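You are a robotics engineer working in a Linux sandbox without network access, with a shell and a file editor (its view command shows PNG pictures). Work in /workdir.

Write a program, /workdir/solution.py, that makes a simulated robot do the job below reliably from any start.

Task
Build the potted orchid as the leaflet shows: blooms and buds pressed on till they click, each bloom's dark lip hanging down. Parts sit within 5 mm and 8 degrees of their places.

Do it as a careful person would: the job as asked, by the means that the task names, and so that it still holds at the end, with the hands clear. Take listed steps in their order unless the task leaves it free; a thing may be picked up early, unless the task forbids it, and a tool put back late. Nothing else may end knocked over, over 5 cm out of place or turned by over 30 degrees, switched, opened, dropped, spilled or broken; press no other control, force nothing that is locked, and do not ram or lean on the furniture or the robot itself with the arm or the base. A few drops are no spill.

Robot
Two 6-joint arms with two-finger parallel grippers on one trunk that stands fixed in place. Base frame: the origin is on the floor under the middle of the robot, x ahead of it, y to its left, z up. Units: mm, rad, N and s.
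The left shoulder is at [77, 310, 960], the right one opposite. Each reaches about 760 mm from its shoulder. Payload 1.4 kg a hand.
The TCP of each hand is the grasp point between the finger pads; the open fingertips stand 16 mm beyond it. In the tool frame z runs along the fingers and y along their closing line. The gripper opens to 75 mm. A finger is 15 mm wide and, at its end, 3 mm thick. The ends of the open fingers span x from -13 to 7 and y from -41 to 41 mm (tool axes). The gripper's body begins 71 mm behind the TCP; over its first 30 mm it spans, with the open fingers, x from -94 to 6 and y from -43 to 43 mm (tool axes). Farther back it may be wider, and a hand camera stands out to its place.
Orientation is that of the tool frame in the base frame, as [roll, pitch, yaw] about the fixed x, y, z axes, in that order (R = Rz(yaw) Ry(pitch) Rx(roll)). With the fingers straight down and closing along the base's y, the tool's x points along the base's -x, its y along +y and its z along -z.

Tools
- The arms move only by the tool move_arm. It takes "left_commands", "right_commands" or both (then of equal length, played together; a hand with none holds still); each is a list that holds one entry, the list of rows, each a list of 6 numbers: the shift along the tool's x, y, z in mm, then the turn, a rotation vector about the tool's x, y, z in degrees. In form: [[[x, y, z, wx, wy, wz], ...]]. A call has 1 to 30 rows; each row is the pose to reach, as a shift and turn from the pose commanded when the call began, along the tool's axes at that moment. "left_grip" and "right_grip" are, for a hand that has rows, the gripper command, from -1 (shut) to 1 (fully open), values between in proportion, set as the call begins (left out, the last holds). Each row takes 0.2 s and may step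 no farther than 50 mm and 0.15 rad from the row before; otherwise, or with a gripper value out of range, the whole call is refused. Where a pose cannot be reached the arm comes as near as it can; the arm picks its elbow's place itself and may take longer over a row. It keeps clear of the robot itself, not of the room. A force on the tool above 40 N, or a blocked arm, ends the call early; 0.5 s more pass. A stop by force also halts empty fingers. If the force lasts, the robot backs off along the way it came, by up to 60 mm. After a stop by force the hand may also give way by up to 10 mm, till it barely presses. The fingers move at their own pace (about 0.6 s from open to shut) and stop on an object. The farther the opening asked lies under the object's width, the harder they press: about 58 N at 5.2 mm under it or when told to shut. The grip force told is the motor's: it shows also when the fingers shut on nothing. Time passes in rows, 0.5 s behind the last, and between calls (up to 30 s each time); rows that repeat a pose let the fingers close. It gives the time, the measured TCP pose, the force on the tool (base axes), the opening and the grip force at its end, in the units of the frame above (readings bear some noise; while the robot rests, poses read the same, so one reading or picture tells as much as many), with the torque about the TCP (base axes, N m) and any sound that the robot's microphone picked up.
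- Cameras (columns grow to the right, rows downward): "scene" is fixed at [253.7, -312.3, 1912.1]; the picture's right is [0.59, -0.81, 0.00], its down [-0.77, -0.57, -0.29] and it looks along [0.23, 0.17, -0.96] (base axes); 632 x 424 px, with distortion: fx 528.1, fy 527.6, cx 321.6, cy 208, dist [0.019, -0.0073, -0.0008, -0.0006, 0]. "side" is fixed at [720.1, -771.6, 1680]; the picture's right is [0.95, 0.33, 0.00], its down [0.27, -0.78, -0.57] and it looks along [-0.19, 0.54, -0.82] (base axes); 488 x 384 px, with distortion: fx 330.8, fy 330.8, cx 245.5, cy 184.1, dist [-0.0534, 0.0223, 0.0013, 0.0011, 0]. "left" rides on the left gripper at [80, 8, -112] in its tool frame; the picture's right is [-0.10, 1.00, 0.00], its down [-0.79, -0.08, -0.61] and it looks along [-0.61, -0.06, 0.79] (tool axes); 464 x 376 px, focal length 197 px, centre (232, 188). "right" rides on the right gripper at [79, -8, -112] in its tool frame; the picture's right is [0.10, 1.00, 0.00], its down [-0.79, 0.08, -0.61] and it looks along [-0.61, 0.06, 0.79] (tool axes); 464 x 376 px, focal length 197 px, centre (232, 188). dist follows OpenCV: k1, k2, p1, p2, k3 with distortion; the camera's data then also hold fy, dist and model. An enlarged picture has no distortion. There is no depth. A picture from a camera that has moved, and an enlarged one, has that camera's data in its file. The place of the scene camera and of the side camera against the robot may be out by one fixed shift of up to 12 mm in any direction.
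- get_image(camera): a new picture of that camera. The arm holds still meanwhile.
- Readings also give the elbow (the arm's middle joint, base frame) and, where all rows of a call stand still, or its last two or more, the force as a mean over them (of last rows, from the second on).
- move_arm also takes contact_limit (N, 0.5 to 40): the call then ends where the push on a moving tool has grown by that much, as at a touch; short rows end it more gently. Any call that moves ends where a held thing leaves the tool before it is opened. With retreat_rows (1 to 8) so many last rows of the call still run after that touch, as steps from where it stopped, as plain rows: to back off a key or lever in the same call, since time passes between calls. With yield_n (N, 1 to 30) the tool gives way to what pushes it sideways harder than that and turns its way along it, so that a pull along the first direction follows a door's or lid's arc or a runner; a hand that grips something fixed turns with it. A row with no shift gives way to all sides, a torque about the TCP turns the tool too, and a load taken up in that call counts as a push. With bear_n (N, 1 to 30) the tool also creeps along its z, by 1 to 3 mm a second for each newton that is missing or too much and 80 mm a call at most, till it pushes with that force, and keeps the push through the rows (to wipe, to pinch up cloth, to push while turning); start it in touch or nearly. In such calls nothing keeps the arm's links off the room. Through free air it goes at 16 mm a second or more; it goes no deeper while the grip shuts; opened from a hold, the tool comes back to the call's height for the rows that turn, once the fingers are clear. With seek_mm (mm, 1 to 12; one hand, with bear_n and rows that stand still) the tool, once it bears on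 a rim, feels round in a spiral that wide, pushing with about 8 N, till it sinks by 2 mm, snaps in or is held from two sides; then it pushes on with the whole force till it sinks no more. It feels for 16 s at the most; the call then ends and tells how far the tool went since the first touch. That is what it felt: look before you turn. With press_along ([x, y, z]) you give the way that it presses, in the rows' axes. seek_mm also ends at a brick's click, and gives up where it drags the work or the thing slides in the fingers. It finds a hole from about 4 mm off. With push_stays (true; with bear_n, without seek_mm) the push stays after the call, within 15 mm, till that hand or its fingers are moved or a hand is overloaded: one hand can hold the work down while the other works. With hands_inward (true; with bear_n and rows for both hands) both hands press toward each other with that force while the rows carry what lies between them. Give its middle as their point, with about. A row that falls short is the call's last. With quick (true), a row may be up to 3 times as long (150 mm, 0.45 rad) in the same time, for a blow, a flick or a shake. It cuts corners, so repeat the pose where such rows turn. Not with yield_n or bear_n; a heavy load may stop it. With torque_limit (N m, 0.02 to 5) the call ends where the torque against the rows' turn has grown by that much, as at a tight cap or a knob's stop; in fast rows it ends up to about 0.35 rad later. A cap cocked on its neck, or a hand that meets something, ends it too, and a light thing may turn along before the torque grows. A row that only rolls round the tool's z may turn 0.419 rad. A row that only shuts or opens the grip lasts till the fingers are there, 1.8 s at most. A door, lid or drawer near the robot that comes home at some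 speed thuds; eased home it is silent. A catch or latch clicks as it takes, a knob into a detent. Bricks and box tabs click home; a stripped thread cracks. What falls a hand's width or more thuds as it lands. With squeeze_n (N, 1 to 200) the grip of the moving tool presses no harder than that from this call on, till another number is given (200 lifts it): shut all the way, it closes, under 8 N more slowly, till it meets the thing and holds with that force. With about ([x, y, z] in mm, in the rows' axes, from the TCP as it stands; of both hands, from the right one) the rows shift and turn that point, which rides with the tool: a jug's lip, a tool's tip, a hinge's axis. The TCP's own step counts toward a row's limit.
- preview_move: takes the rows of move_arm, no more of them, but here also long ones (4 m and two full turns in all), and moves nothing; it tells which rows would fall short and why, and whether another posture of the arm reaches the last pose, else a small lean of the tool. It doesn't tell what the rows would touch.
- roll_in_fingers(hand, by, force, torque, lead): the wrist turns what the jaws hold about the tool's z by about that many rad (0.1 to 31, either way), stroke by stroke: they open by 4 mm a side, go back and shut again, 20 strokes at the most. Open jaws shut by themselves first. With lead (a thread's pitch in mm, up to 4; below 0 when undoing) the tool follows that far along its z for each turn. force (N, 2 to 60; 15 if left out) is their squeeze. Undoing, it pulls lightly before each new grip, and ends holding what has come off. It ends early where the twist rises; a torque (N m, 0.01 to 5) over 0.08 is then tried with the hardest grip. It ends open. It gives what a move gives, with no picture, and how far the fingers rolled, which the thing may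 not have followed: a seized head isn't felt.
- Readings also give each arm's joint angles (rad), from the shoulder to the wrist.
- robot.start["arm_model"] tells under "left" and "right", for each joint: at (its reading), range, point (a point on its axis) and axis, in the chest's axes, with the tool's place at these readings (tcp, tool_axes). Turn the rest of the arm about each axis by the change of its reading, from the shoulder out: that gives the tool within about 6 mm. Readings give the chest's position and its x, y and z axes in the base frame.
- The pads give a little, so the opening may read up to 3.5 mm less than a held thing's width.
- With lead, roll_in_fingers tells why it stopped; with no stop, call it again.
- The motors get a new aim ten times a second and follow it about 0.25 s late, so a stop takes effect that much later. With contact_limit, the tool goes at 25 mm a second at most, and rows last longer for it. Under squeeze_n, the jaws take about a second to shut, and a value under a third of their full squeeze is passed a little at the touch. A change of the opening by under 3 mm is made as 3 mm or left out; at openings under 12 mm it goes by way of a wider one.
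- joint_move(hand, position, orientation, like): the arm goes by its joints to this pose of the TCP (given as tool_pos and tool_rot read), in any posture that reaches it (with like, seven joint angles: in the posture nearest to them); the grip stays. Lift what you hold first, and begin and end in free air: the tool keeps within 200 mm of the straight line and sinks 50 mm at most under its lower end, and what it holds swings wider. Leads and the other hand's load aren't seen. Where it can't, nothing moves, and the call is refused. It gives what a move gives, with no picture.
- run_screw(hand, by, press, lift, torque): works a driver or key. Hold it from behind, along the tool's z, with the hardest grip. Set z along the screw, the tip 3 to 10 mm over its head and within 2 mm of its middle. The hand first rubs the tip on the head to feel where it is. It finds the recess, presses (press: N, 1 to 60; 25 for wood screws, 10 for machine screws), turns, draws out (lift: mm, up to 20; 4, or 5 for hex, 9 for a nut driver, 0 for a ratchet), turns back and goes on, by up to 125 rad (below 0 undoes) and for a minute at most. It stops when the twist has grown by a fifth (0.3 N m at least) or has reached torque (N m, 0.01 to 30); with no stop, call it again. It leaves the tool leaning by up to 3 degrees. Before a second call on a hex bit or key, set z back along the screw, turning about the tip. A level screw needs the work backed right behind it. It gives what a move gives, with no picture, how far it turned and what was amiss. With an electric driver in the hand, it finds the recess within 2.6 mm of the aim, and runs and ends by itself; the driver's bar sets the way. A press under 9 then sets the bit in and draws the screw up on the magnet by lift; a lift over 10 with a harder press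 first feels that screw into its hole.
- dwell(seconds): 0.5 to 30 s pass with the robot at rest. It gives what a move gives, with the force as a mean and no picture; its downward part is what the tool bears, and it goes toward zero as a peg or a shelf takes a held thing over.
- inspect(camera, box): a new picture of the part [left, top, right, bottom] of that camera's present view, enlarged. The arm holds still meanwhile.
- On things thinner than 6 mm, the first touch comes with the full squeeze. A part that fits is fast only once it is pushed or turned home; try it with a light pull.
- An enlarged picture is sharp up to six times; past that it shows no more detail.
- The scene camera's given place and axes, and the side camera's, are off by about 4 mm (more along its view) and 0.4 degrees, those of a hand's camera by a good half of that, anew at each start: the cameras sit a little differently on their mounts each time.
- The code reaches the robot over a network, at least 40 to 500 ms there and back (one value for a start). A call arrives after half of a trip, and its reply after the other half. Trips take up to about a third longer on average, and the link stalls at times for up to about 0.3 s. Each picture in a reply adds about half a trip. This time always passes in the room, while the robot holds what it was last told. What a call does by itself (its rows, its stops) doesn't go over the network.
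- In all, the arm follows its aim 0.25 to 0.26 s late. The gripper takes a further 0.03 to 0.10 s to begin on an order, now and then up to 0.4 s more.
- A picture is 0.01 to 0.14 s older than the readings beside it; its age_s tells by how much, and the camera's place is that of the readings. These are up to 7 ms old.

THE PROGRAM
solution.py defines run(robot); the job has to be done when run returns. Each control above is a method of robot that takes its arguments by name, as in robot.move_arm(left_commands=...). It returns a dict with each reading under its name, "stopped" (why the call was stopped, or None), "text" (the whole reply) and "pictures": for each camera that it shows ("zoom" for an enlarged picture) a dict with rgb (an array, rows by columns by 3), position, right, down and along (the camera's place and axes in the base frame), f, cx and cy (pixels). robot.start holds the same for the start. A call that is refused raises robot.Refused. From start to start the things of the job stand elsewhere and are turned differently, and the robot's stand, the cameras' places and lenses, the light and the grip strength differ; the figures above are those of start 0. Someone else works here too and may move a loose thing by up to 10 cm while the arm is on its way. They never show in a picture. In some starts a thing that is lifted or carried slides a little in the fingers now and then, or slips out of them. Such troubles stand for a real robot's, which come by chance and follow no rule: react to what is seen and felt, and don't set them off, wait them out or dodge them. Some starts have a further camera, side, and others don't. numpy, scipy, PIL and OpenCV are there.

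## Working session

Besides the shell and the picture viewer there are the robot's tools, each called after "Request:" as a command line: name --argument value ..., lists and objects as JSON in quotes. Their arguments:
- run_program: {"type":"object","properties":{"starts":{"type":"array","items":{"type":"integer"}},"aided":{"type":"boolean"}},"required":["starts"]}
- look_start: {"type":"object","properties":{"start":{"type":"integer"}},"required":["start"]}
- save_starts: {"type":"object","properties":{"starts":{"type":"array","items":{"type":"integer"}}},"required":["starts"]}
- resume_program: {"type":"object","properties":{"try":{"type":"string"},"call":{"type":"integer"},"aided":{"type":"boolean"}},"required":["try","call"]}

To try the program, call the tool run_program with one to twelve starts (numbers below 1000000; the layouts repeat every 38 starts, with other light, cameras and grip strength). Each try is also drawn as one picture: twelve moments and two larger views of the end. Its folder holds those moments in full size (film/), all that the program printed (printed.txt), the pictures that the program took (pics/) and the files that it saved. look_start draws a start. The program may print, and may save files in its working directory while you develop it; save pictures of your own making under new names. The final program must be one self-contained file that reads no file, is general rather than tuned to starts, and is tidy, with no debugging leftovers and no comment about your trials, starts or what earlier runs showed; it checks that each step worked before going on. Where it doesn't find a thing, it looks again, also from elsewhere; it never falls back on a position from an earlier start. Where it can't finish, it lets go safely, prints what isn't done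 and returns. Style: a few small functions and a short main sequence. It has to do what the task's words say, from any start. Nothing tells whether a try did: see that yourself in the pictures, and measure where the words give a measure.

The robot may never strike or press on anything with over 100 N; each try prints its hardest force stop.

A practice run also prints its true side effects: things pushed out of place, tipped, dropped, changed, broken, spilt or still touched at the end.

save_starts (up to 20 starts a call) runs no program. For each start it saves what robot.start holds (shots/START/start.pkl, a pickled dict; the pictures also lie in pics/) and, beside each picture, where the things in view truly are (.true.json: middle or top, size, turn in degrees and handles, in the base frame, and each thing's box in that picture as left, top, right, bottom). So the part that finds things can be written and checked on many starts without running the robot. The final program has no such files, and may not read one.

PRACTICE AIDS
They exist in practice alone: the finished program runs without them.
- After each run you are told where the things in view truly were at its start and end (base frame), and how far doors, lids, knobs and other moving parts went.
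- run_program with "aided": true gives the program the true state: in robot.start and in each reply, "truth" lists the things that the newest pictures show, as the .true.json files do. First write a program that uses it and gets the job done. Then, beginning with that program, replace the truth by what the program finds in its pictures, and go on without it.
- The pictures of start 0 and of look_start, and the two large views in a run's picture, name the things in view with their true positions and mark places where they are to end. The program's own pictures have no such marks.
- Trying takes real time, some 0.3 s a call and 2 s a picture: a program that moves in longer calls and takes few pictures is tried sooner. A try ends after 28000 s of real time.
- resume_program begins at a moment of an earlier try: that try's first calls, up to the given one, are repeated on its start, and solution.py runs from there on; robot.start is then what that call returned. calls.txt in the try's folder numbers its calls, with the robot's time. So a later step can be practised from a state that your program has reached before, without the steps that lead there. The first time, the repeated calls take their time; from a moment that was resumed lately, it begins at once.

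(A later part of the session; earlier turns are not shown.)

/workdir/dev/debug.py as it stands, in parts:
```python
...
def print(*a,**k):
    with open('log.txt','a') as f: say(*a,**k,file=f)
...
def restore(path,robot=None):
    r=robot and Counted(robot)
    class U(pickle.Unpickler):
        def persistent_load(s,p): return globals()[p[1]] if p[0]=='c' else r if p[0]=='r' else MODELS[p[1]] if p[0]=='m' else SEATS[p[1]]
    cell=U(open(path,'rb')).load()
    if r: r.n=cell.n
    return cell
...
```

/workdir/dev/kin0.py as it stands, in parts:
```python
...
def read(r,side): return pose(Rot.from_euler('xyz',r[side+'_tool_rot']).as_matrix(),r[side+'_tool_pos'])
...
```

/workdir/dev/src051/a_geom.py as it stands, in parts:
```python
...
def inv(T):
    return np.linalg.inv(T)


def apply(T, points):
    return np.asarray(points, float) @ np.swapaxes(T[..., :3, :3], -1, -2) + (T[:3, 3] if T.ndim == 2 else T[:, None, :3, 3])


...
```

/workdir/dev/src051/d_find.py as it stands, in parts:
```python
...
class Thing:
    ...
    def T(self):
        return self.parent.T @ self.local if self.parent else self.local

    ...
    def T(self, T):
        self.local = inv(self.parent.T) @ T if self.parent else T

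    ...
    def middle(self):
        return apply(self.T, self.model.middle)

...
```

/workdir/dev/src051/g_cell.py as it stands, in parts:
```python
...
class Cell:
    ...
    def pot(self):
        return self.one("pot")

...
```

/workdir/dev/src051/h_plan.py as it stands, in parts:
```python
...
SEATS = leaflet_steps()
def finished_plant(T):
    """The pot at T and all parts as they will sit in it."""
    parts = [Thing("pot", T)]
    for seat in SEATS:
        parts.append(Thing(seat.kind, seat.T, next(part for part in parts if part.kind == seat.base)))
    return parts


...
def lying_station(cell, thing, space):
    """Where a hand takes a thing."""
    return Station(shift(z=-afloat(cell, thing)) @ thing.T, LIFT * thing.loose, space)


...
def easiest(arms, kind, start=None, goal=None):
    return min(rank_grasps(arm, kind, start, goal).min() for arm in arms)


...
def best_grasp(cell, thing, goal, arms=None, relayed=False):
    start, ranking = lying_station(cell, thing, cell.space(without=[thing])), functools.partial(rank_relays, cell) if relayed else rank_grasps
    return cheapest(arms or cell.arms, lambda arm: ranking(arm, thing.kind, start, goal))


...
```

```bash
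cd /workdir; cat dev/src/h_plan.py
```

```text
# ---------------------------------------------------------------- where the parts belong

class Seat:
    """A part's pose in the part that takes it. It goes in by depth against that part's z; the hand may leave it short by slack."""

    def __init__(self, kind, base, T, depth, slack):
        self.kind, self.base, self.T, self.depth, self.slack = kind, base, T, depth, slack
        self.variants = np.array([T @ turn(Z, roll) for roll in range(0, 360, 20 if kind == "bud" else 360)])

    def offset(self, thing, base):
        """How far a thing is out of this seat: across (mm), along (mm) and in angle (degrees)."""
        T = inv(base.T) @ thing.T
        miss = T[:3, 3] - self.T[:3, 3]
        return np.hypot(*miss[:2]), miss[2], angle(T[:3, 2], Z) if self.kind == "bud" else gap(T, self.T)[1]


def leaflet_steps():
    """The seats in the leaflet's order: long leaves, short leaves, then each spike with its blooms and its bud."""
    seats = [Seat(kind, "pot", turn(Z, heading) @ shift(out, 0, SOIL - LEAF_DEPTH), LEAF_DEPTH, 2)
             for kind, heading, out in (("long leaf", 90, 34), ("long leaf", -90, 34), ("short leaf", 0, 28), ("short leaf", 180, 28))]
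    for spike, y in ("tall spike", 14), ("short spike", -14):
        seats.append(Seat(spike, "pot", frame(-X, -Y, (0, y, SOIL - SPIKE_DEPTH)), SPIKE_DEPTH, 2))
        seats += [Seat("bloom" if root else "bud", spike, shift(x, y, COLLAR), PEG_TIP - COLLAR, 4.2) for x, y, root in PEGS[spike]]
    return seats


LEAF_DEPTH, SPIKE_DEPTH = 22.0, 35.0
SEATS = leaflet_steps()


def finished_plant(T):
    """The pot at T and all parts as they will sit in it."""
    parts = [Thing("pot", T)]
    for seat in SEATS:
        parts.append(Thing(seat.kind, seat.T, next(part for part in parts if part.kind == seat.base)))
    return parts


# ---------------------------------------------------------------- choosing grasps and places

BACK_OFF = 40.0  # mm from which the fingers come straight to a grasp
LIFT = 35.0 * Z
HOVER = 20.0  # mm short of its hole at which a part is first looked at
PINCH_ROOM = 18.0  # mm by which the fingers open wider than what they pinch
SLANTED = 2.0  # the cost from which a pinch is so slanted that no plan counts on it
WEAK = 2.6  # the cost from which a grasp will do for carrying, but not for pushing a part home
DIRECT, RELAYED = "direct", "relayed"
DETOUR = 1.6  # the cost of laying a thing down on its way
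AWKWARD = 5.0  # the cost from which two hands are too cramped to work at one peg
EDGE_ROOM = 60.0  # mm kept between the table's edge and a thing that is laid down
POT_ROOM = 14.0  # mm kept free beside the pot's way
SHOVE = 54.0  # mm by which the pot may push an end of the rack ahead of it, on a table that stands far off; less at the rack's middle


def grip_sites(kind):
    """Where the fingers can hold a thing: middle, closing direction, width, and how much less it is liked."""
    if kind == "bloom":
        return [((0, 0, 13.5), (np.cos(a), np.sin(a), 0), 44.5, 0) for a in np.radians(range(0, 180, 10))]
    if kind == "bud":
        rolled = [(np.sin(a), np.cos(a), 0) for a in np.radians([0, 15, -15, 30, -30])]
        skewed = [np.array([0, np.cos(a), np.sin(a)]) for a in np.radians([20, -20, 40, -40])]
        return ([((0, 0, z), y, width, cost + abs(y[0])) for y in rolled for z, width, cost in ((17, 15.4, 0), (7, 10, 0.3))]
                + [(17 * Z - 4 * y[2] * y, y, 15.4 + 9 * abs(y[2]), WEAK + abs(y[2])) for y in skewed] + [((0, 0, 13.5), Z, 27, WEAK + 1)])
    if "leaf" in kind:
        rib, normal, half = BLADES[kind]
        return ([((x, 0, z), Y, 14, -x / 8) for x in (0, -2, -3.5) for z in (33, 30, 27)] + [((0, 0, z), X, 5, 0.3) for z in (31, 28)]
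                + [((0, 0, 10), Y, 14, WEAK + 0.3), ((0, 0, 10), X, 5, WEAK + 0.3)]
                + [((-2, 0, 33), (-0.4 * roll, 1, roll), 17, WEAK + 4) for roll in (0.25, -0.25)]
                + [(rib[i], Y + normal[i] * roll, 2 * half[i], WEAK + 5 * abs(roll)) for i, roll in ((5, 0), (6, 0), (7, 0), (6, 0.2), (6, -0.2))]
                + [(rib[i] + Y * side * (half[i] - 8), normal[i], 6, WEAK + 0.3 + i / 20) for i in (3, 5, 7) for side in (1, -1)])
    stem, sites = STEMS[kind], [((0, 39, 0), X, 10, 0.5)]
    for i in range(8, 130, 8):
        across = np.cross(unit(stem[i + 1] - stem[i - 1]), Z)
        sites += [(stem[i], across * np.cos(a) + Z * np.sin(a), 6, abs(i - 45) / 60 + abs(a)) for a in np.radians([0, 20, -20, 40, -40])]
    return sites + [((x, y, 2), (np.cos(a), np.sin(a), 0), 9.5, np.hypot(x, y) / 150 if np.hypot(x, y) < 170 else WEAK)
                    for x, y, _ in PEGS[kind] for a in np.radians(range(0, 180, 15))]


def far_grasps(kind):
    """Tool poses, widths and costs that hold a bloom short of its middle, for one that lies at the end of an arm's reach."""
    return [(turn(Z, heading) @ shift(-short, 0, 13.5) @ turn(Y, 180 - tilt) @ shift(-1.5, 0, -11.5), 44.5 - short / 3, WEAK + short / 4)
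            for heading in range(0, 360, 8) for tilt in (51, 54, 57) for short in (2, 6, 10) if kind == "bloom"]


def between_pads(points, spare=1.5):
    """The opening at which the fingers meet some points (tool frame), if they come a little off."""
    x, y, z = points.T
    low, high, inner = (np.interp(spare - z, -FINGER[:, 0], FINGER[:, i]) for i in (1, 2, 3))
    return 2 * (np.abs(y) - inner)[(z < FINGER[0, 0] + spare) & (x > low - spare) & (x < high + spare)].max(initial=0)


class Grasps:
    """Tool poses in a thing's frame that hold it, with the fingers' width, their opening before and after, and a cost."""

    def __init__(self, kind):
        rows = [(frame(y, X if abs(y[0]) < 0.9 else Z, c) @ turn(Z, a) @ turn(X, flip) @ shift(-1.5, 0, -depth), w, cost + (depth - 7) / 15)
                for c, y, w, cost in grip_sites(kind) for a in range(0, 360, 6) for flip in (90, -90) for depth in (11.5, 7, 9.5)[:2 + (kind == "bud")]]
        T, width, cost = (np.array(v) for v in zip(*rows, *far_grasps(kind)))
        tree, keep = cKDTree(MODELS[kind].skin(1.2)), np.flatnonzero((np.abs(T[:, 2, 2]) > 0.45) | (kind not in STEMS))
        for back, wider, least in (0, 1, -0.6), (0, 15, 2.5), (12, 15, 2.5), (25, 15, 2.5):
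            parts = np.array_split(keep, len(keep) // 1000 + 1)
            keep = np.concatenate([k[gap_to(tree, carry(T[k] @ shift(z=-back), hand_balls(width[k] + wider)), 3).min(1) > least] for k in parts])
        if "leaf" in kind:
            on_blade = np.array([between_pads(apply(inv(T[k]), tree.data)) - width[k] if cost[k] < WEAK else 0 for k in keep])
            cost[keep] += np.maximum(on_blade - 0.8, 0) / 2.5
            keep = keep[on_blade < 3.5]
        self.T, self.width, self.cost = T[keep], width[keep], cost[keep]
        self.opening, self.release = self.width + 15, np.maximum(self.width + 9, 14)
        if kind == "bloom":
            self.cost += np.arccos(-self.T[:, 2, 2].clip(-1, 1))
        if kind == "bud":
            self.cost += np.maximum(-self.T[:, 2, 2] - 0.5, 0)

    def likeness(self, k):
        """For each grasp, how like one of them it is (0 to 1)."""
        return np.maximum(1 - np.linalg.norm((self.T - self.T[k]) * [1, 1, 1, 0.04], axis=(1, 2)), 0)


grasps_of = functools.lru_cache(None)(Grasps)


class Station:
    """Poses, any of which will do, at which a hand takes or leaves a thing; the way out from there, and the obstacles.

    pinches tells for each arm how its partner could pinch the thing home meanwhile: costs and the room that the partner takes.
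    """

    def __init__(self, poses, away, space, firm=False, pinches=None):
        self.poses, self.away, self.space, self.firm, self.pinches = np.reshape(poses, (-1, 4, 4)), away, space, firm, pinches
        self.known = {}

    def crowding(self, arm, poses, openings):
        """For tool poses there: a cost for lack of room, infinite where the hand can't come and go."""
        keys = [(arm, T.tobytes(), opening) for T, opening in zip(poses, openings)]
        new = [i for i, key in enumerate(keys) if key not in self.known]
        if new:
            self.known.update(zip([keys[i] for i in new], self.measure(arm, poses[new], openings[new])))
        return np.array([self.known[key] for key in keys])

    def measure(self, arm, poses, openings):
        cost = self.partnering(arm, poses, openings) if self.pinches else np.zeros(len(poses))
        left = np.flatnonzero(np.isfinite(cost))
        for out, back, least in (0, 0, -2.6), (0, BACK_OFF, 4), (1, 0, 2), (0, 4, 0), (0, 18, 1.5), (0.5, 0, 1):
            if len(left) and (self.away.any() or not out):
                room = self.space.room(arm, shift(*out * self.away) @ poses[left] @ shift(z=-back), openings[left], enough=least + 4)
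                cost[left] += np.where(room > least, (least + 4 - room) / 8, np.inf)
                left = left[room > least]
        for pivot in (-12, -7, 7, 12) if self.firm and len(left) else ():
            room = self.space.room(arm, poses[left] @ pivoted(Y, pivot), openings[left], enough=0)
            cost[left] += np.clip(-1 - room, 0, 4) * 20 / pivot ** 2
        return cost + self.firm * np.maximum(TABLE + 110 - (poses @ arm.mount)[:, 2, 3], 0) / 60

    def partnering(self, arm, poses, openings):
        balls, cost = arm.balls(arm.kin.inverse(poses)[0], openings - 10), np.full(len(poses), np.inf)
        for effort, partner in self.pinches[arm]:
            left = np.flatnonzero(cost > effort / 3)
            left = left[partner.clearance(balls[left, :2 * len(FINGER_BALLS):3], 2, False) > 1.5]
            room = partner.clearance(balls[left], 6, False)
            cost[left] = np.minimum(cost[left], np.where(room > 1.5, effort / 3 + (6 - room) / 8, np.inf))
        return cost


def afloat(cell, thing):
    """How far a loose thing seems to float: so much lower than it reads is the arm there."""
    return np.clip((thing.T - settle(thing.kind, thing.T, cell.things))[2, 3], 0, 8) * thing.loose


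def lying_station(cell, thing, space):
    """Where a hand takes a thing."""
    return Station(shift(z=-afloat(cell, thing)) @ thing.T, LIFT * thing.loose, space)


def swept(cell, arm, P, opening):
    """An arm that comes straight to a tool pose, as an obstacle."""
    qs = arm.joints(P @ np.array([shift(z=-back) for back in (0, BACK_OFF / 2, BACK_OFF)]))
    return Space(cell.table, [], np.concatenate(arm.balls(qs, opening)), berth=0)


def seat_station(cell, seat, plant):
    """Where a hand leaves a part in its seat, on a plant built so far; on a peg, if it can be, with room for the other hand to pinch."""
    base, short, space, pinches = next(part for part in plant if part.kind == seat.base), seat.slack / 2, Space(cell.table, plant), {}
    if seat.base != "pot":
        poses, cost = clear_pinches(cell.table, seat.kind, base.T @ seat.T, plant)
        for arm in cell.arms:
            costs = rank_pinches(arm, seat.kind, poses, cost, space, 100)
            pinches[cell.other(arm)] = [(costs[k], swept(cell, arm, poses[k], pinch_opening(seat.kind))) for k in some_of(costs / 2, 20, cell.rng)]
    for partners in pinches, None:
        station = Station(base.T @ shift(z=short) @ seat.variants, base.T[:3, 2] * (seat.depth - short + HOVER), space, True, partners)
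        if not partners or easiest(cell.arms, seat.kind, goal=station) < AWKWARD:
            return station


def strain(arm, poses):
    """For tool poses: a cost for being near the end of the arm's reach, infinite beyond, or near where it had a setback."""
    qs, margin = arm.kin.inverse(poses)
    cost = 6 * np.maximum(0.3 - margin, 0) + sum(1.5 * np.maximum(1 - travel(qs, q) / 300, 0) for q in arm.setbacks)
    return np.where(margin > 0.05, cost, np.inf).reshape(poses.shape[:-2])


def rank(arm, cost, stops, wanted=1):
    """Costs of options that each take the hand to some stops (station, tool poses, openings), the cheapest few at least."""
    cost = cost + sum(strain(arm, poses) for _, poses, _ in stops)
    order, total = np.argsort(cost, kind="stable")[:np.isfinite(cost).sum()], np.full(len(cost), np.inf)
    for i in range(0, len(order), 100):
        part = order[i:i + 100]
        if (total < cost[part[0]] + 0.4).sum() >= wanted:
            break
        total[part] = cost[part]
        for station, poses, openings in stops:
            part = part[np.isfinite(total[part])]
            total[part] += station.crowding(arm, poses[part], np.broadcast_to(openings, len(cost))[part])
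    return total


def rank_grasps(arm, kind, start=None, goal=None, wanted=1):
    """For each grasp, the cost of taking a thing at one station and of leaving it at another; either may be left out."""
    grasps, n = grasps_of(kind), len(goal.poses) if goal else 1
    k = np.tile(np.arange(len(grasps.T)), n)
    stops = [(goal, (goal.poses[:, None] @ grasps.T).reshape(-1, 4, 4), grasps.release[k])] if goal else []
    stops += [(start, start.poses @ grasps.T[k], grasps.opening[k])] if start else []
    cost = np.where((grasps.cost >= WEAK) & bool(goal and goal.firm), np.inf, grasps.cost)
    cost += sum(0.8 * grasps.likeness(i) for tried, i in arm.tried if tried == kind)
    return rank(arm, cost[k], stops, wanted).reshape(n, -1).min(0)


def cheapest(arms, costs):
    """Cost, arm and number of the best option, given a function that tells an arm's costs."""
    options = [(np.r_[costs(arm), np.inf], arm) for arm in arms]
    return min(((cost.min(), arm, cost.argmin()) for cost, arm in options), key=lambda option: option[0])


def easiest(arms, kind, start=None, goal=None):
    return min(rank_grasps(arm, kind, start, goal).min() for arm in arms)


def some_of(costs, n, rng):
    """The numbers of up to n finite costs, mostly of the cheapest."""
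    return np.argsort(costs + rng.exponential(0.7, len(costs)))[:min(n, np.isfinite(costs).sum())]


def beside_hand(cell, kind, local, width, costs):
    """The costs of grasps, with more for coming near a hand that holds the thing at local, and then opens and draws back."""
    grasps, k, total = grasps_of(kind), some_of(costs, 250, cell.rng), np.full(len(costs), np.inf)
    giver = carry(np.array([shift(z=-back) for back in (0, 0, 15, 30)]), hand_balls(width + np.array([0, 15, 15, 15])))
    space = Space(cell.table, [], giver.reshape(-1, 4), berth=0)
    total[k] = costs[k] + 1 + (local @ grasps.T[k])[:, 2, 2]
    for back in 0, 20, 40:
        k = k[np.isfinite(total[k])]
        room = space.clearance(carry(local @ grasps.T[k] @ shift(z=-back), hand_balls(grasps.opening[k])), 12, False)
        total[k] += np.where(room > 3, (12 - room) / 12, np.inf)
    return total


def rank_relays(cell, arm, kind, start, goal):
    """For some grasps, the cost of taking a thing at one station and of handing it over for the other hand to leave at another."""
    grasps, first = grasps_of(kind), rank_grasps(arm, kind, start, wanted=400)
    second, total = rank_grasps(cell.other(arm), kind, goal=goal, wanted=100), np.full(len(first), np.inf)
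    for k in some_of(first / 3, 30, cell.rng):
< truncated lines 261-271 >
..., which suits a goal."""
    thing, taker, space, grasps = giver.held, cell.other(giver), cell.space(), grasps_of(giver.held.kind)
    costs = beside_hand(cell, thing.kind, thing.local, giver.width, rank_grasps(taker, thing.kind, goal=goal, wanted=300))
    ks, poses = some_of(2 * costs, 25, cell.rng), np.tile(np.eye(4), (12000, 1, 1))
    poses[:, :3, :3] = Rotation.random(len(poses), cell.rng).as_matrix()
    poses[:, :3, 3] = cell.rng.uniform((cell.table[0, 0] + 80, -300, TABLE + 80), (600, 300, TABLE + 400), (len(poses), 3))
    poses = poses[np.isfinite(strain(giver, poses))]
    cost = costs[ks] + (strain(giver, poses) + poses[:, 2, 3] / 300)[:, None] + strain(taker, poses[:, None] @ thing.local @ grasps.T[ks])
    best = np.argsort(cost.min(1, initial=np.inf))[:400]
    for i in best[space.room(giver, poses[best], giver.width, giver.load, 25) >= 25]:
        if np.isfinite(cost[i]).any():
            k, backs = ks[cost[i].argmin()], np.array([shift(z=-back) for back in (0, 40, 80)])
            coming, giving = poses[i] @ thing.local @ grasps.T[k] @ backs, Space(cell.table, [], giver.balls(giver.joints(poses[i]))[0], berth=0)
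            if min(space.room(giver, poses[i] @ backs, giver.width).min(), space.room(taker, coming, grasps.opening[k]).min(),
                   4 * giving.room(taker, coming, grasps.opening[k]).min()) > 11:
                return poses[i], k
    raise Trouble(f"the hands can't pass a {thing.kind} on")


def resting_places(cell, thing, up, shunned=np.zeros((0, 3))):
    """Poses in which a thing could be laid down that way up, clear of all else and of some shunned points; not on a board's edge."""
    flat = ("leaflet", "pad") if thing.kind in STEMS else ("leaflet", "pad", "board")
    tree = cKDTree(np.concatenate([t.skin for t in cell.things if t is not thing and t.kind not in flat] + [shunned])[:, :2])
    paper = cKDTree(cell.all("leaflet")[0].skin)
    rng, low, high = cell.rng, cell.table[0] + EDGE_ROOM, (700, cell.table[1, 1] - EDGE_ROOM)
    poses = np.array([shift(*rng.uniform(low, high), 0) @ level(up, rng.uniform(0, 360)) @ shift(*-thing.model.middle) for _ in range(8000)])
    points = apply(poses, thing.model.skin(9))
    points[..., 2] += TABLE - points[..., 2].min()
    free, feet = inside(cell.table, points).min(1) > EDGE_ROOM, points[:, points[0, :, 2] < TABLE + 10]
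    if thing.kind not in STEMS:
        free &= (ground(cell.things, feet, 7) == ground(cell.things, feet, -7)).all(1)
    free[free] = tree.query(points[free][..., :2], distance_upper_bound=20)[0].min(1) > 18
    free[free] = paper.query(points[free], distance_upper_bound=50)[0].min(1) > 45
    return np.array([settle(thing.kind, T, cell.things) for T in poses[free][:2500]]).reshape(-1, 4, 4)


def handiness(places, kind, costs, rng):
    """For resting poses of one tilt: how well some arms get there with the grasps that have a finite cost for them (0: not at all)."""
    grasps, total = grasps_of(kind), np.zeros(len(places))
    for arm in costs if len(places) else ():
        which = np.flatnonzero(np.isfinite(costs[arm]))
        balls = carry(places[0] @ grasps.T[which], hand_balls(grasps.opening[which]))
        which = which[(balls[..., 2] - balls[..., 3]).min(1, initial=FAR) > apply(places[0], MODELS[kind].vertices)[:, 2].min() - 2]
        if len(which):
            which = which[some_of(costs[arm][which], 70, rng)]
            total += np.exp(-costs[arm][which] - 2 * strain(arm, places[:, None] @ grasps.T[which])).sum(1)
    return total


def find_stopover(cell, thing, goal, shunned=np.zeros((0, 3)), future=()):
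    """A station to lay a thing down at, and the cost of going on to a goal by way of it. future: parts to come.

    If there is none to go on from, it is one where the thing is easy to take: for an arm that suits the goal or, if that arm
    is no use where it lies now, for the other one, which can hand it over; or else for any.
    """
    kind, now, later = thing.kind, cell.space(without=[thing]), cell.space(without=[thing], more=future)
    start, places = lying_station(cell, thing, now), {}
    onward, anyhow = {arm: rank_grasps(arm, kind, goal=goal, wanted=300) for arm in cell.arms}, dict.fromkeys(cell.arms, grasps_of(kind).cost)
    suited = [arm for arm in cell.arms if np.isfinite(onward[arm]).any()]
    relayed = kind not in FLOWERS and not future and any(easiest([arm], kind, start) < np.inf for arm in suited)
    nearer = {cell.other(arm) if relayed else arm: anyhow[arm] for arm in suited}
    for aim, takers in (goal, onward), (None, nearer), (None, anyhow):
        for up in dict.fromkeys([tuple(LAID[kind]), tuple(min(RESTS[kind], key=lambda up: angle(up, thing.T[2, :3])))]):
            if up not in places:
                poses = resting_places(cell, thing, up, np.concatenate([shunned] + [part.skin for part in future]))
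                places[up] = poses, handiness(poses, kind, {arm: rank_grasps(arm, kind, start, wanted=300) for arm in cell.arms}, cell.rng)
            poses, there = places[up]
            score, options = np.minimum(there, 0.3) * np.sqrt(handiness(poses, kind, takers, cell.rng)), []
            for T in poses[some_of(np.where(score > 0, -4 * np.log(score + 1e-30), np.inf), 30, cell.rng)]:
                if len(options) < 4:
                    stopover = Station(T, LIFT, now)
                    cost = easiest(takers, kind, Station(T, LIFT, later), aim) + easiest(cell.arms, kind, start, stopover) / 2
                    options += [(cost + max(1 - inside(cell.table, T[:3, 3]) / 130, 0), stopover)] if cost < np.inf else []
            if options:
                cost, stopover = min(options, key=lambda option: option[0])
                return cost if aim else 20.0 if takers is nearer else 40.0, stopover
    return np.inf, None


def choose_way(cell, things, goal, detour):
    """One of some things, rather a left one, and its way to a goal: direct, relayed by the other hand, or over a stopover."""
    def best():
        return min(options, key=lambda option: option[0] - option[1].middle[1] / 300)

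    kind, options = things[0].kind, [(best_grasp(cell, thing, goal)[0], thing, DIRECT) for thing in things]
    fair = easiest(cell.arms, kind, goal=goal) + detour + 0.5
    if best()[0] > fair:
        options += [(best_grasp(cell, thing, goal, relayed=True)[0], thing, RELAYED) for thing in things if kind not in FLOWERS]
    for thing in sorted(things, key=lambda thing: best_grasp(cell, thing, None)[0] - thing.middle[1] / 300)[:3] if best()[0] > fair else ():
        cost, stopover = find_stopover(cell, thing, goal)
        options.insert(0, (cost + detour, thing, stopover))
        if best()[0] < fair + 2:
            break
    if best()[0] >= 20:
        options += [(best_grasp(cell, thing, goal, relayed=True)[0], thing, RELAYED) for thing in things if kind in FLOWERS]
    return best()[1:]


def hook_poses(cell, thing):
    """Poses of a leaf with its tang just behind a thing, or a spike's root, and its blade over it, pointing about toward the nearer arm."""
    point = apply(thing.T, STEMS[thing.kind][0]) if thing.kind in STEMS else thing.middle
    height = ground(cell.things, point[None], 12)[0] + afloat(cell, thing) + 4
    over = frame(Z, cell.nearer(point).kin.points[0] - point, (*point[:2], height)) @ np.array([turn(Z, aside) for aside in (0, 15, -15, 30, -30)])
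    return np.array([T @ shift(x[np.abs(y) < 12].min() - 9) for T in over for x, y, _ in [apply(inv(T), thing.skin).T]])


def longest_stroke(cell, arm, hooks):
    """The ends of the longest way that a held leaf can be drawn along its blade, from one of some poses."""
    strokes, space = hooks[:, None] @ np.array([shift(x) for x in range(0, 81, 10)]), cell.space()
    lengths = [np.r_[space.room(arm, stroke @ inv(arm.held.local), arm.width) > 2, False].argmin() for stroke in strokes]
    if max(lengths) < 3:
        raise Trouble("there is no room to rake")
    return strokes[np.argmax(lengths), [0, max(lengths) - 1]]


def find_spare_place(cell, arm):
    """A resting pose for what a hand holds, however it holds it; failing that, any pose on the table that the hand gets to."""
    thing, space, options = arm.held, cell.space(), []
    anyhow = [-(turn(Y, -tilt) @ thing.local)[2, :3] for tilt in (10, 30)]
    for up, unsteady in [(up, 0) for up in RESTS[thing.kind]] + [(up, 20) for up in anyhow]:
        places = resting_places(cell, thing, up)
        poses = shift(z=LIFT[2]) @ places @ inv(thing.local)
        room = space.room(arm, poses, arm.width + 20, enough=LIFT[2])
        cost = strain(arm, poses) - room / 8 + angle(up, LAID[thing.kind]) / 30 + np.maximum(places[:, 0, 3] - 550, 0) / 100
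        cost += unsteady - np.minimum(inside(cell.table, places[:, :3, 3]), 120) / 60
        options += [(c, T) for c, T in zip(cost[room > 5], places[room > 5])]
    if not options:
        raise Trouble(f"there is no room to lay down a {thing.kind}")
    return min(options, key=lambda option: option[0])[1]


@functools.lru_cache(None)
def pinch_poses(kind):
    """Tool poses, in the frame of a bloom or bud on its peg, with a finger before it and one behind the peg; their costs and span."""
    top, rows = MODELS[kind].vertices[:, 2].max() + 2, []
    for heading, tilt, roll, flip in itertools.product(range(0, 360, 5), (0, 7, 14, -7, 21), (0, -7, 7, -14, 14), (0, 180)):
        T = shift(z=top / 2 - 3.5) @ turn(Z, heading) @ turn(X, 90 + tilt) @ turn(Z, roll) @ shift(z=tilt / 20 - 11) @ turn(Z, flip)
        slanted = abs(tilt - 7) > 7 or abs(roll) > 7
        rows.append((T @ shift(0.8 if abs(roll) > 7 else -1.5), abs(tilt) / 12 + abs(roll) / 10 + SLANTED * slanted))
    return *(np.array(v) for v in zip(*rows)), top + 7


def pinch_opening(kind):
    return pinch_poses(kind)[2] + PINCH_ROOM


def clear_pinches(table, kind, T, rest, most=SLANTED):
    """The pinches of a part seated at T that keep the hand off the rest of the plant, and their costs, which stay under most."""
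    poses, cost, span = pinch_poses(kind)
    poses, space = T @ poses, Space(table, rest)
    keep = np.flatnonzero((poses[:, 2, 2] < 0.2) & (cost < most))
    for wider, back, least in (3, 0, -1), (PINCH_ROOM, 0, 1.5), (PINCH_ROOM, 16, 1.5), (PINCH_ROOM, 32, 2):
        keep = keep[space.clearance(carry(poses[keep] @ shift(z=-back), hand_balls(span + wider)), 3, False) > least] if len(keep) else keep
    return poses[keep], cost[keep]


def rank_pinches(arm, kind, poses, cost, space, wanted=1):
    return rank(arm, cost, [(Station(poses, 0 * Z, space), poses, pinch_opening(kind))], wanted)


def pot_path(start, end):
    """Poses on the pot's way to its place; the last stretch goes straight toward the robot."""
    before = shift(np.clip(start[0, 3] - end[0, 3], 0, 25)) @ end
    legs = [(A, B, int(max(np.array(gap(A, B)) / (5, 3))) + 1) for A, B in ((start, before), (before, end))]
    return np.array([between(A, B, (i + 1) / n) for A, B, n in legs for i in range(n)])


def pot_track(start, end):
    """Points that the pot's sides sweep over on its way."""
    sides = [apply(turn(Z, a), box([50.5], np.linspace(-50.5, 50.5, 15), [0])) for a in range(0, 360, 90)]
    return apply(pot_path(start, end), np.concatenate(sides)).reshape(-1, 3)


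def in_track(thing, track):
    return cKDTree(track[:, :2]).query(apply(thing.T, thing.model.skin(5))[:, :2], distance_upper_bound=POT_ROOM)[0].min() < POT_ROOM


def clear_grasps(table, kind, T, rest):
    """The firm grasps of a part seated at T that keep the hand off the rest of the plant, and their costs."""
    grasps, space = grasps_of(kind), Space(table, rest)
    room = [space.clearance(carry(T @ grasps.T @ shift(z=-back), hand_balls(grasps.release)), 5, False) for back in (0, BACK_OFF)]
    keep = (np.min(room, 0) > 1) & (grasps.cost < WEAK)
    return T @ grasps.T[keep], grasps.cost[keep]


def unpaired(cell, T):
    """For the pot at T, a cost for the outermost pegs, at which one hand has to hold the bud while the other pinches it."""
    plant, cost = finished_plant(T), 0
    for i, seat in enumerate(SEATS):
        if seat.kind == "bud":
            station = seat_station(cell, seat, plant[:i + 1])
            cost += np.interp(easiest(cell.arms, "bud", goal=station), (1, AWKWARD), (0, 0.1)) if station.pinches else 0.15
    return cost


def choose_pot_place(cell):
    """Where the pot can be dragged to so that the arms reach every leaf and pinch every peg, with few things in the way."""
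    plant, fixtures = finished_plant(shift(z=TABLE)), [t for t in cell.things if t.kind in FIXTURES]
    needs = [(*(clear_pinches if part.kind in FLOWERS else clear_grasps)(cell.table, part.kind, part.T, plant[:i]), part.kind not in FLOWERS)
             for i, part in enumerate(plant) if i and part.kind not in STEMS]
    near = [t for t in cell.things if t.loose and np.linalg.norm(t.middle - cell.pot.middle) < 400 + t.model.radius]
    shoved = [Thing(t.kind, shift(-SHOVE * (t.kind == "rack")) @ t.T) for t in fixtures]

    def blocked(start, end, by=fixtures):
        return (ground(by, pot_track(start, end), 5) > TABLE).any()

    def margin(arm, poses, from_above):
        ways = [poses @ shift(z=-BACK_OFF)] + [shift(z=LEAF_DEPTH + HOVER) @ poses] * from_above
        return np.min([arm.kin.inverse(poses)[1]] + [arm.kin.inverse(way)[1] + 0.03 for way in ways], 0)

    def merit(T):
        if blocked(cell.pot.T, T, shoved):
            return -9
        y, off_centre, track = T[1, 3], abs(T[1, 0] - np.sin(np.arctan2(T[1, 3], T[0, 3]))), pot_track(cell.pot.T, T)
        reach = min(max((margin(arm, shift(4, 0, -TABLE) @ T @ turn(Z, off) @ poses, from_above) - 0.03 * cost).max() for arm in cell.arms)
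                    for poses, cost, from_above in needs for off in (-2.5, 2.5))
        effort = sum(0.02 + 0.04 * (t.kind in STEMS) for t in near if in_track(t, track)) + abs(y - cell.pot.T[1, 3]) / 8e3 + off_centre / 4
        effort += 0.12 * blocked(cell.pot.T, T) + np.interp(y, (-75, -30, 0), (0, 0.05, 0.15))
        return np.interp(reach, (-1, 0.1, 0.18), (-4, 0.1, 0.18)) - effort

    places, checked = [], []
    for y, yaw in itertools.product(range(-185, 126, 10), range(-20, 6, 5)):
        row = (shift(x, y, TABLE) @ turn(Z, yaw) for x in max(cell.table[0, 0] + 172, 430) + np.arange(0, 80, 4))
        for T in itertools.islice((T for T in row if not blocked(T, T)), 1):
            shoves = [np.clip(min(T[0, 3] - 540, 0.6 * abs(y - rack.T[1, 3])), 40, SHOVE) for rack in cell.all("rack") if T[0, 3] > 500]
            places += [shift(-x) @ T for x in (*shoves, 0, -20, -40)]
    for value, T in sorted(((merit(T), T) for T in places), key=lambda option: -option[0]):
        if len(checked) > 11 or any(best > value - 0.01 for best, _ in checked):
            break
        if not any(np.less(gap(T, U), (15, 3)).all() for _, U in checked):
            checked.append((value - unpaired(cell, T), T))
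    return max(checked, key=lambda option: option[0])[1]
```

```bash
cd /workdir; export OMP_NUM_THREADS=1 OPENBLAS_NUM_THREADS=1; ls runs/051_start42/*.pkl | tr '\n' ' '; cat > dev/f70.py <<'E'
exec(open('/workdir/dev/common.py').read())
import sys
for name in sys.argv[1:]:
    cell = restore(name)
    print(name, 'pot', cell.pot.T[:3,3].round(), round(np.degrees(np.arctan2(cell.pot.T[1,0],cell.pot.T[0,0])),1), 'place', cell.place[:3,3].round())
    plant, last = finished_plant(cell.pot.T), {seat.kind: i for i, seat in enumerate(SEATS)}
    for t in cell.things:
        if t.loose:
            space = cell.space(without=[t, cell.pot], more=plant[:last[t.kind] + 1])
            print('  ', t.kind, t.middle.round(), apply(inv(cell.pot.T), t.middle).round(), 'now %.2f later %.2f' % (best_grasp(cell, t, None)[0], easiest(cell.arms, t.kind, lying_station(cell, t, space))))
E
cat dev/common.py | head -30; python dev/f70.py runs/051_start42/c_clear_away.pkl runs/051_start42/c_build_step17.pkl 2>&1 | tail -40
```

```text
runs/051_start42/c_build_step00.pkl runs/051_start42/c_build_step01.pkl runs/051_start42/c_build_step02.pkl runs/051_start42/c_build_step03.pkl runs/051_start42/c_build_step04.pkl runs/051_start42/c_build_step05.pkl runs/051_start42/c_build_step06.pkl runs/051_start42/c_build_step07.pkl runs/051_start42/c_build_step08.pkl runs/051_start42/c_build_step09.pkl runs/051_start42/c_build_step10.pkl runs/051_start42/c_build_step11.pkl runs/051_start42/c_build_step12.pkl runs/051_start42/c_build_step13.pkl runs/051_start42/c_build_step14.pkl runs/051_start42/c_build_step15.pkl runs/051_start42/c_build_step16.pkl runs/051_start42/c_build_step17.pkl runs/051_start42/c_build_step17b.pkl runs/051_start42/c_build_step18.pkl runs/051_start42/c_calibrate.pkl runs/051_start42/c_clear_away.pkl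 runs/051_start42/c_place_pot.pkl runs/051_start42/c_prepare.pkl runs/051_start42/c_review.pkl runs/051_start42/c_withdrawb.pkl runs/051_start42/states.pkl runs/051_start42/trace.pkl import glob,pickle,json,sys,time
for f in sorted(glob.glob('/workdir/dev/src/*.py')): exec(compile(open(f).read(),f,'exec'))
exec(open('/workdir/dev/debug.py').read()); print=say
from PIL import Image
np.set_printoptions(precision=2,suppress=True,linewidth=200)
def loadpic(path):
    p=json.load(open(path[:-4]+'.json')); p['rgb']=np.array(Image.open(path).convert('RGB')); return p
def draw(view,model,T,img=None,col=(255,255,0),up=1):
    if img is None: img=np.clip(view.rgb*170,0,255).astype(np.uint8).copy(); img=cv2.resize(img,None,fx=up,fy=up,interpolation=cv2.INTER_CUBIC)
    a,n,c=outline(view,model,T,3)
    if len(a):
      for p in view.project(apply(T,a)):
        x,y=np.round((p+.5)*up-.5).astype(int)
        if 0<=x<img.shape[1] and 0<=y<img.shape[0]: img[y,x]=col
    return img
def sheet(imgs,out,cols=4,scale=1):
    if scale!=1: imgs=[cv2.resize(i,None,fx=scale,fy=scale,interpolation=cv2.INTER_AREA) for i in imgs]
    h=max(i.shape[0] for i in imgs);w=max(i.shape[1] for i in imgs); rows=(len(imgs)+cols-1)//cols
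    M=np.zeros((h*rows,w*cols,3),np.uint8)
    for k,i in enumerate(imgs): M[(k//cols)*h:(k//cols)*h+i.shape[0],(k%cols)*w:(k%cols)*w+i.shape[1]]=i
    Image.fromarray(M).save(out)
def label(img,t):
    cv2.putText(img,str(t),(3,14),cv2.FONT_HERSHEY_SIMPLEX,0.5,(255,255,0),1); return img
def greywhite(rgb):
    x=rgb.reshape(-1,3).astype(float); s=x.sum(1); k=(s>np.percentile(s,50))&((x.max(1)-x.min(1))<0.25*x.max(1))
    return np.median(x[k],0) if k.sum()>50 else np.full(3,130.)
def bundle(make,params,obs,sig,rounds=(6,4,3,3),spreads=None,verbose=True):
    """obs: list of dict(views=[...],T=pose,spread=info,prior=pose). Refines shape params and the poses."""
    params=np.array(params,float); p0=params.copy(); n=len(params)
    for reach in rounds:
runs/051_start42/c_clear_away.pkl pot [490. -82. 742.] -9.3 place [490. -85. 740.]
   bloom [ 461. -169.  758.] [-14. -90.  16.] now 0.00 later 7.00
   bloom [390. 243. 758.] [-150.  305.   16.] now 0.00 later 0.00
   bloom [ 392. -247.  758.] [ -70. -178.   16.] now 0.00 later 0.21
   bloom [464. 247. 758.] [-78. 321.  16.] now 0.00 later 0.00
   bloom [ 465. -242.  758.] [   2. -162.   16.] now 0.00 later 0.73
   bloom [364. 580. 750.] [-230.  633.    8.] now 0.00 later 0.00
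   bloom [352. 321. 750.] [-200.  375.    8.] now 0.00 later 0.00
   bloom [ 327. -317.  750.] [-123. -258.    7.] now 0.00 later 0.00
   bloom [462. 514. 755.] [-123.  584.   13.] now 0.00 later 0.00
   bloom [325. 394. 750.] [-239.  443.    8.] now 0.00 later 0.00
   bloom [455. 393. 758.] [-110.  464.   16.] now 0.00 later 0.00
   tall spike [735. 417. 759.] [162. 532.  17.] now 1.61 later 1.61
   short spike [ 607. -349.  761.] [ 159. -245.   19.] now 0.08 later 0.08
   long leaf [424. 154. 768.] [-102.  223.   26.] now 1.11 later 1.11
   long leaf [ 413. -376.  753.] [ -28. -303.   10.] now 0.00 later 0.00
   short leaf [405.  87. 768.] [-111.  153.   26.] now 1.24 later 1.24
   short leaf [324.  32. 749.] [-182.   86.    7.] now 0.00 later 0.00
   bud [ 456. -464.  747.] [  28. -382.    5.] now 0.17 later 0.17
   bud [322. 219. 747.] [-214.  270.    5.] now 0.17 later 0.17
runs/051_start42/c_build_step17.pkl pot [490. -82. 742.] -11.0 place [490. -85. 740.]
   bud [ 456. -464.  747.] [  40. -381.    6.] now 0.17 later 0.17
   bloom [ 461. -169.  758.] [-11. -90.  16.] now inf later inf
```

```bash
cd /workdir; for s in 106 56 45 42; do echo == $s; grep -n "TROUBLE\|TXT" runs/051_start$s/log.txt | grep -v snap | cut -c1-150 | head -32; done
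```

```text
== 106
64:    [113|298] TROUBLE a place is beyond the right arm's reach
369:  [526|1127] TROUBLE the fingers missed a tall spike
379: [544|1161] TROUBLE no hand gets hold of a tall spike
389: [559|1186] TROUBLE no hand gets hold of a tall spike
399: [573|1213] TROUBLE no hand gets hold of a tall spike
409: [587|1241] TROUBLE no hand gets hold of a tall spike
419: [602|1269] TROUBLE no hand gets hold of a tall spike
429: [618|1296] TROUBLE no hand gets hold of a tall spike
439: [632|1323] TROUBLE no hand gets hold of a tall spike
630:   [848|1768] TROUBLE no hand gets to pinch the bloom
647:   [862|1781] TROUBLE no hand gets to pinch the bloom
655:   [864|1781] TROUBLE no hand gets to pinch the bloom
663:   [866|1781] TROUBLE no hand gets to pinch the bloom
673:  [875] TXT heard: thud, thud
683: [881|1814] TROUBLE the bloom isn't in its seat
831:   [1066|2211] TROUBLE no hand gets to pinch the bud
838:   [1068|2211] TROUBLE no hand gets to pinch the bud
845:   [1070|2211] TROUBLE no hand gets to pinch the bud
852:   [1072|2211] TROUBLE no hand gets to pinch the bud
955: [1122|2323] TROUBLE no hand gets hold of a tall spike
965: [1149|2363] TROUBLE no hand gets hold of a tall spike
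975: [1175|2404] TROUBLE no hand gets hold of a tall spike
985: [1202|2447] TROUBLE no hand gets hold of a tall spike
995: [1229|2490] TROUBLE no hand gets hold of a tall spike
1005: [1256|2532] TROUBLE no hand gets hold of a tall spike
1015: [1283|2574] TROUBLE no hand gets hold of a tall spike
1025: [1309|2616] TROUBLE no hand gets hold of a tall spike
== 56
648:   [768|1826] TROUBLE no hand gets to pinch the bloom
659:   [776|1834] TROUBLE no hand gets to pinch the bloom
666:   [779|1839] TROUBLE no hand gets to pinch the bloom
675:   [784|1843] TROUBLE no hand gets to pinch the bloom
693: [799|1879] TROUBLE the bloom isn't in its seat
724:   [850|1985] TROUBLE no hand gets to pinch the bloom
735:   [858|1993] TROUBLE no hand gets to pinch the bloom
742:   [860|1993] TROUBLE no hand gets to pinch the bloom
749:   [862|1993] TROUBLE no hand gets to pinch the bloom
== 45
1038:  [1279] TXT heard: thud
1051: [1288|3041] TROUBLE the bud isn't in its seat
1065: [1334|3184] TROUBLE no hand gets hold of a bud
1093:  [1382] TXT heard: thud
1100:  [1385] TXT stopped in row 13 (right hand): the force on the tool passed its limit at 40 N (the readings are from after the stop) (hand on the o
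1101: [1386|3314] TROUBLE the right arm fell short: stopped in row 13 (right hand): the force on the tool passed its limit at 40 N (the readings are f
1104:  [1387] TXT stopped in row 9 (right hand): the force on the tool passed its limit at 46 N (the readings are from after the stop) (hand on the ot
1115:   [1392|3336] TROUBLE a bud isn't in the hand
1117:  [1394] TXT left hand out of reach, approached as far as the arm can: row 11 (row 11: the arm would meet the robot's body; short by 4.0 mm and 0
1118: [1395|3345] TROUBLE the left arm fell short: out of reach
1167:   [1452|3501] TROUBLE no hand gets to pinch the bud
1178:   [1460|3509] TROUBLE no hand gets to pinch the bud
1185:   [1462|3509] TROUBLE no hand gets to pinch the bud
1192:   [1464|3509] TROUBLE no hand gets to pinch the bud
== 42
5: [41|101] TROUBLE the left camera doesn't find the pot
653:  [841|1737] TROUBLE the bud doesn't go in
958: [1189|2533] TROUBLE no hand gets hold of a bloom
968: [1203|2568] TROUBLE no hand gets hold of a bloom
978: [1217|2603] TROUBLE no hand gets hold of a bloom
988: [1231|2639] TROUBLE no hand gets hold of a bloom
998: [1245|2674] TROUBLE no hand gets hold of a bloom
1008: [1259|2710] TROUBLE no hand gets hold of a bloom
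1018: [1273|2747] TROUBLE no hand gets hold of a bloom
1028: [1287|2783] TROUBLE no hand gets hold of a bloom
1056:  [1323|2892] TROUBLE the fingers missed a bud
1242: [1442|3185] TROUBLE no hand gets hold of a bloom
1252: [1456|3216] TROUBLE no hand gets hold of a bloom
1262: [1470|3247] TROUBLE no hand gets hold of a bloom
1272: [1484|3282] TROUBLE no hand gets hold of a bloom
1282: [1499|3319] TROUBLE no hand gets hold of a bloom
1292: [1514|3355] TROUBLE no hand gets hold of a bloom
1302: [1529|3392] TROUBLE no hand gets hold of a bloom
1312: [1544|3429] TROUBLE no hand gets hold of a bloom
```

```bash
cd /workdir; export OMP_NUM_THREADS=1 OPENBLAS_NUM_THREADS=1; python dev/f70.py runs/051_start106/c_build_step00.pkl runs/051_start106/c_build_step04.pkl 2>&1 | grep -v "now 0\.[0-4]. later 0\.[0-4]"; sed -n 358,369p runs/051_start106/log.txt | cut -c1-200; grep -n "rake\|move_aside" runs/051_start106/log.txt | head -20 | cut -c1-120; for r in 39 45 47 48 53 56; do python dev/f70.py runs/051_start$r/c_build_step0[01].pkl 2>&1 | grep -v "now 0\.[0-9]. later 0\.[0-9]" | awk '/^runs/{n++} n==1'; done
```

```text
runs/051_start106/c_build_step00.pkl pot [542. -48. 740.] -0.7 place [540. -45. 740.]
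   bloom [ 503. -192.  758.] [ -37. -145.   18.] now 0.00 later 0.73
   tall spike [730. 364. 759.] [182. 414.  19.] now 1.88 later 1.88
   short spike [ 685. -270.  759.] [ 145. -220.   19.] now 2.03 later 2.65
   long leaf [ 615. -406.  759.] [  77. -358.   19.] now 0.61 later 0.61
runs/051_start106/c_build_step04.pkl pot [541. -48. 741.] -0.6 place [540. -45. 740.]
   bloom [ 503. -192.  758.] [ -36. -145.   17.] now 0.52 later 0.79
   tall spike [730. 364. 759.] [184. 414.  18.] now 1.88 later 1.88
   short spike [ 685. -270.  759.] [ 146. -220.   18.] now 1.88 later 1.88
  [515|1104]    offset 0.2 1.1 1.8deg [ 0.2 -0.   1.1  0.1  1.8 -0.1]
  [515|1104] -> [1.1,1.8] cpu 0.1
CHECKPOINT c_build_step04 call 515 t 1105 pics 184 cpu 252 real 1511
[515|1104] build_step #4 tall spike
 [515|1104] find_stopover tall spike@[730 364 759] S[541. -34. 782.]
  [515|1104] -> [inf] cpu 1.5
 [515|1104] examine left tall spike@[730 364 759] T[705. 243. 759.]
  [519|1115] locate True tall spike 0.93 [-2.9  4.1 -0.3  0.7 -0.   0.5]
 [519|1115] grasp left tall spike@[731 369 760] 57
  [522|1120] approach left  miss [-0.5 -0.7 -0. ] 0.1deg F [-16.9, 3.7, 2.0]
  [524|1123] enter left  miss [ 4.6 -1.8  5.2] 0.7deg F [-17.6, 2.3, 3.9]
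  [526|1127] TROUBLE the fingers missed a tall spike
12:  [59|158] move_aside bloom@[ 481 -125  758] S[500. 349. 748.]
30:  [79|231] move_aside short leaf@[523 -57 768] S[ 531. -334.  742.]
50:  [100|274] move_aside long leaf@[538  12 768] S[ 575. -336.  740.]
81:  [133|334] move_aside bloom@[ 555 -130  758] S[500. 255. 748.]
99:  [152|395] move_aside tall spike@[756 346 759]
102:   [157|431] rake tall spike@[751 349 767]
144:  [209|545] move_aside long leaf@[ 515 -128  758] S[ 661. -399.  740.]
376: [539|1142] move_aside tall spike@[737 365 759]
386: [554|1167] move_aside tall spike@[737 365 759]
396: [569|1193] move_aside tall spike@[737 365 759]
406: [583|1220] move_aside tall spike@[737 365 759]
416: [598|1248] move_aside tall spike@[737 365 759]
426: [613|1277] move_aside tall spike@[737 365 759]
436: [628|1302] move_aside tall spike@[737 365 759]
952: [1118|2311] move_aside tall spike@[737 365 759]
962: [1144|2346] move_aside tall spike@[737 365 759]
972: [1171|2384] move_aside tall spike@[737 365 759]
982: [1198|2427] move_aside tall spike@[737 365 759]
992: [1225|2470] move_aside tall spike@[737 365 759]
1002: [1252|2512] move_aside tall spike@[737 365 759]
runs/051_start39/c_build_step00.pkl pot [492. -79. 740.] -9.6 place [490. -85. 740.]
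   short spike [ 631. -282.  759.] [ 171. -177.   19.] now 1.59 later 1.87
runs/051_start45/c_build_step00.pkl pot [ 512. -135.  741.] -14.2 place [ 510. -135.  740.]
   long leaf [378. -36. 768.] [-154.   63.   26.] now 2.60 later 2.60
runs/051_start47/c_build_step00.pkl pot [ 489. -160.  740.] -17.8 place [ 490. -165.  740.]
   short spike [ 544. -367.  759.] [ 115. -180.   19.] now 1.09 later 1.30
   long leaf [326. -74. 768.] [-181.   32.   28.] now 2.17 later 2.17
   long leaf [327.  60. 768.] [-221.  160.   28.] now 2.60 later 2.60
   short leaf [307.  -7. 768.] [-219.   90.   29.] now 2.60 later 2.60
   short leaf [ 220. -107.  749.] [-272.  -32.   10.] now 5.02 later 5.02
runs/051_start48/c_build_step00.pkl pot [447. -32. 741.] -5.5 place [450. -35. 740.]
   tall spike [625. 424. 759.] [134. 471.  18.] now 1.60 later 1.60
   long leaf [327. 155. 768.] [-137.  175.   27.] now 1.98 later 1.98
   long leaf [326.  19. 768.] [-125.   40.   27.] now 2.60 later 2.60
   short leaf [222.   8. 749.] [-228.   18.    8.] now 6.60 later 6.60
runs/051_start53/c_build_step00.pkl pot [539. -44. 740.] -4.9 place [540. -45. 740.]
   bloom [ 525. -209.  759.] [  -0. -165.   19.] now 0.65 later 1.00
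   tall spike [541. 323. 759.] [-30. 366.  19.] now 1.10 later 1.10
   short spike [ 702. -222.  759.] [ 178. -163.   19.] now 1.75 later 1.75
   long leaf [491. 165. 768.] [-66. 204.  28.] now 2.60 later 2.60
runs/051_start56/c_build_step00.pkl pot [450. -66. 740.] -10.6 place [450. -65. 740.]
   short leaf [338.  33. 768.] [-129.   77.   28.] now 2.60 later 2.60
   short leaf [ 335. -102.  768.] [-107.  -57.   28.] now 2.17 later 2.17
```

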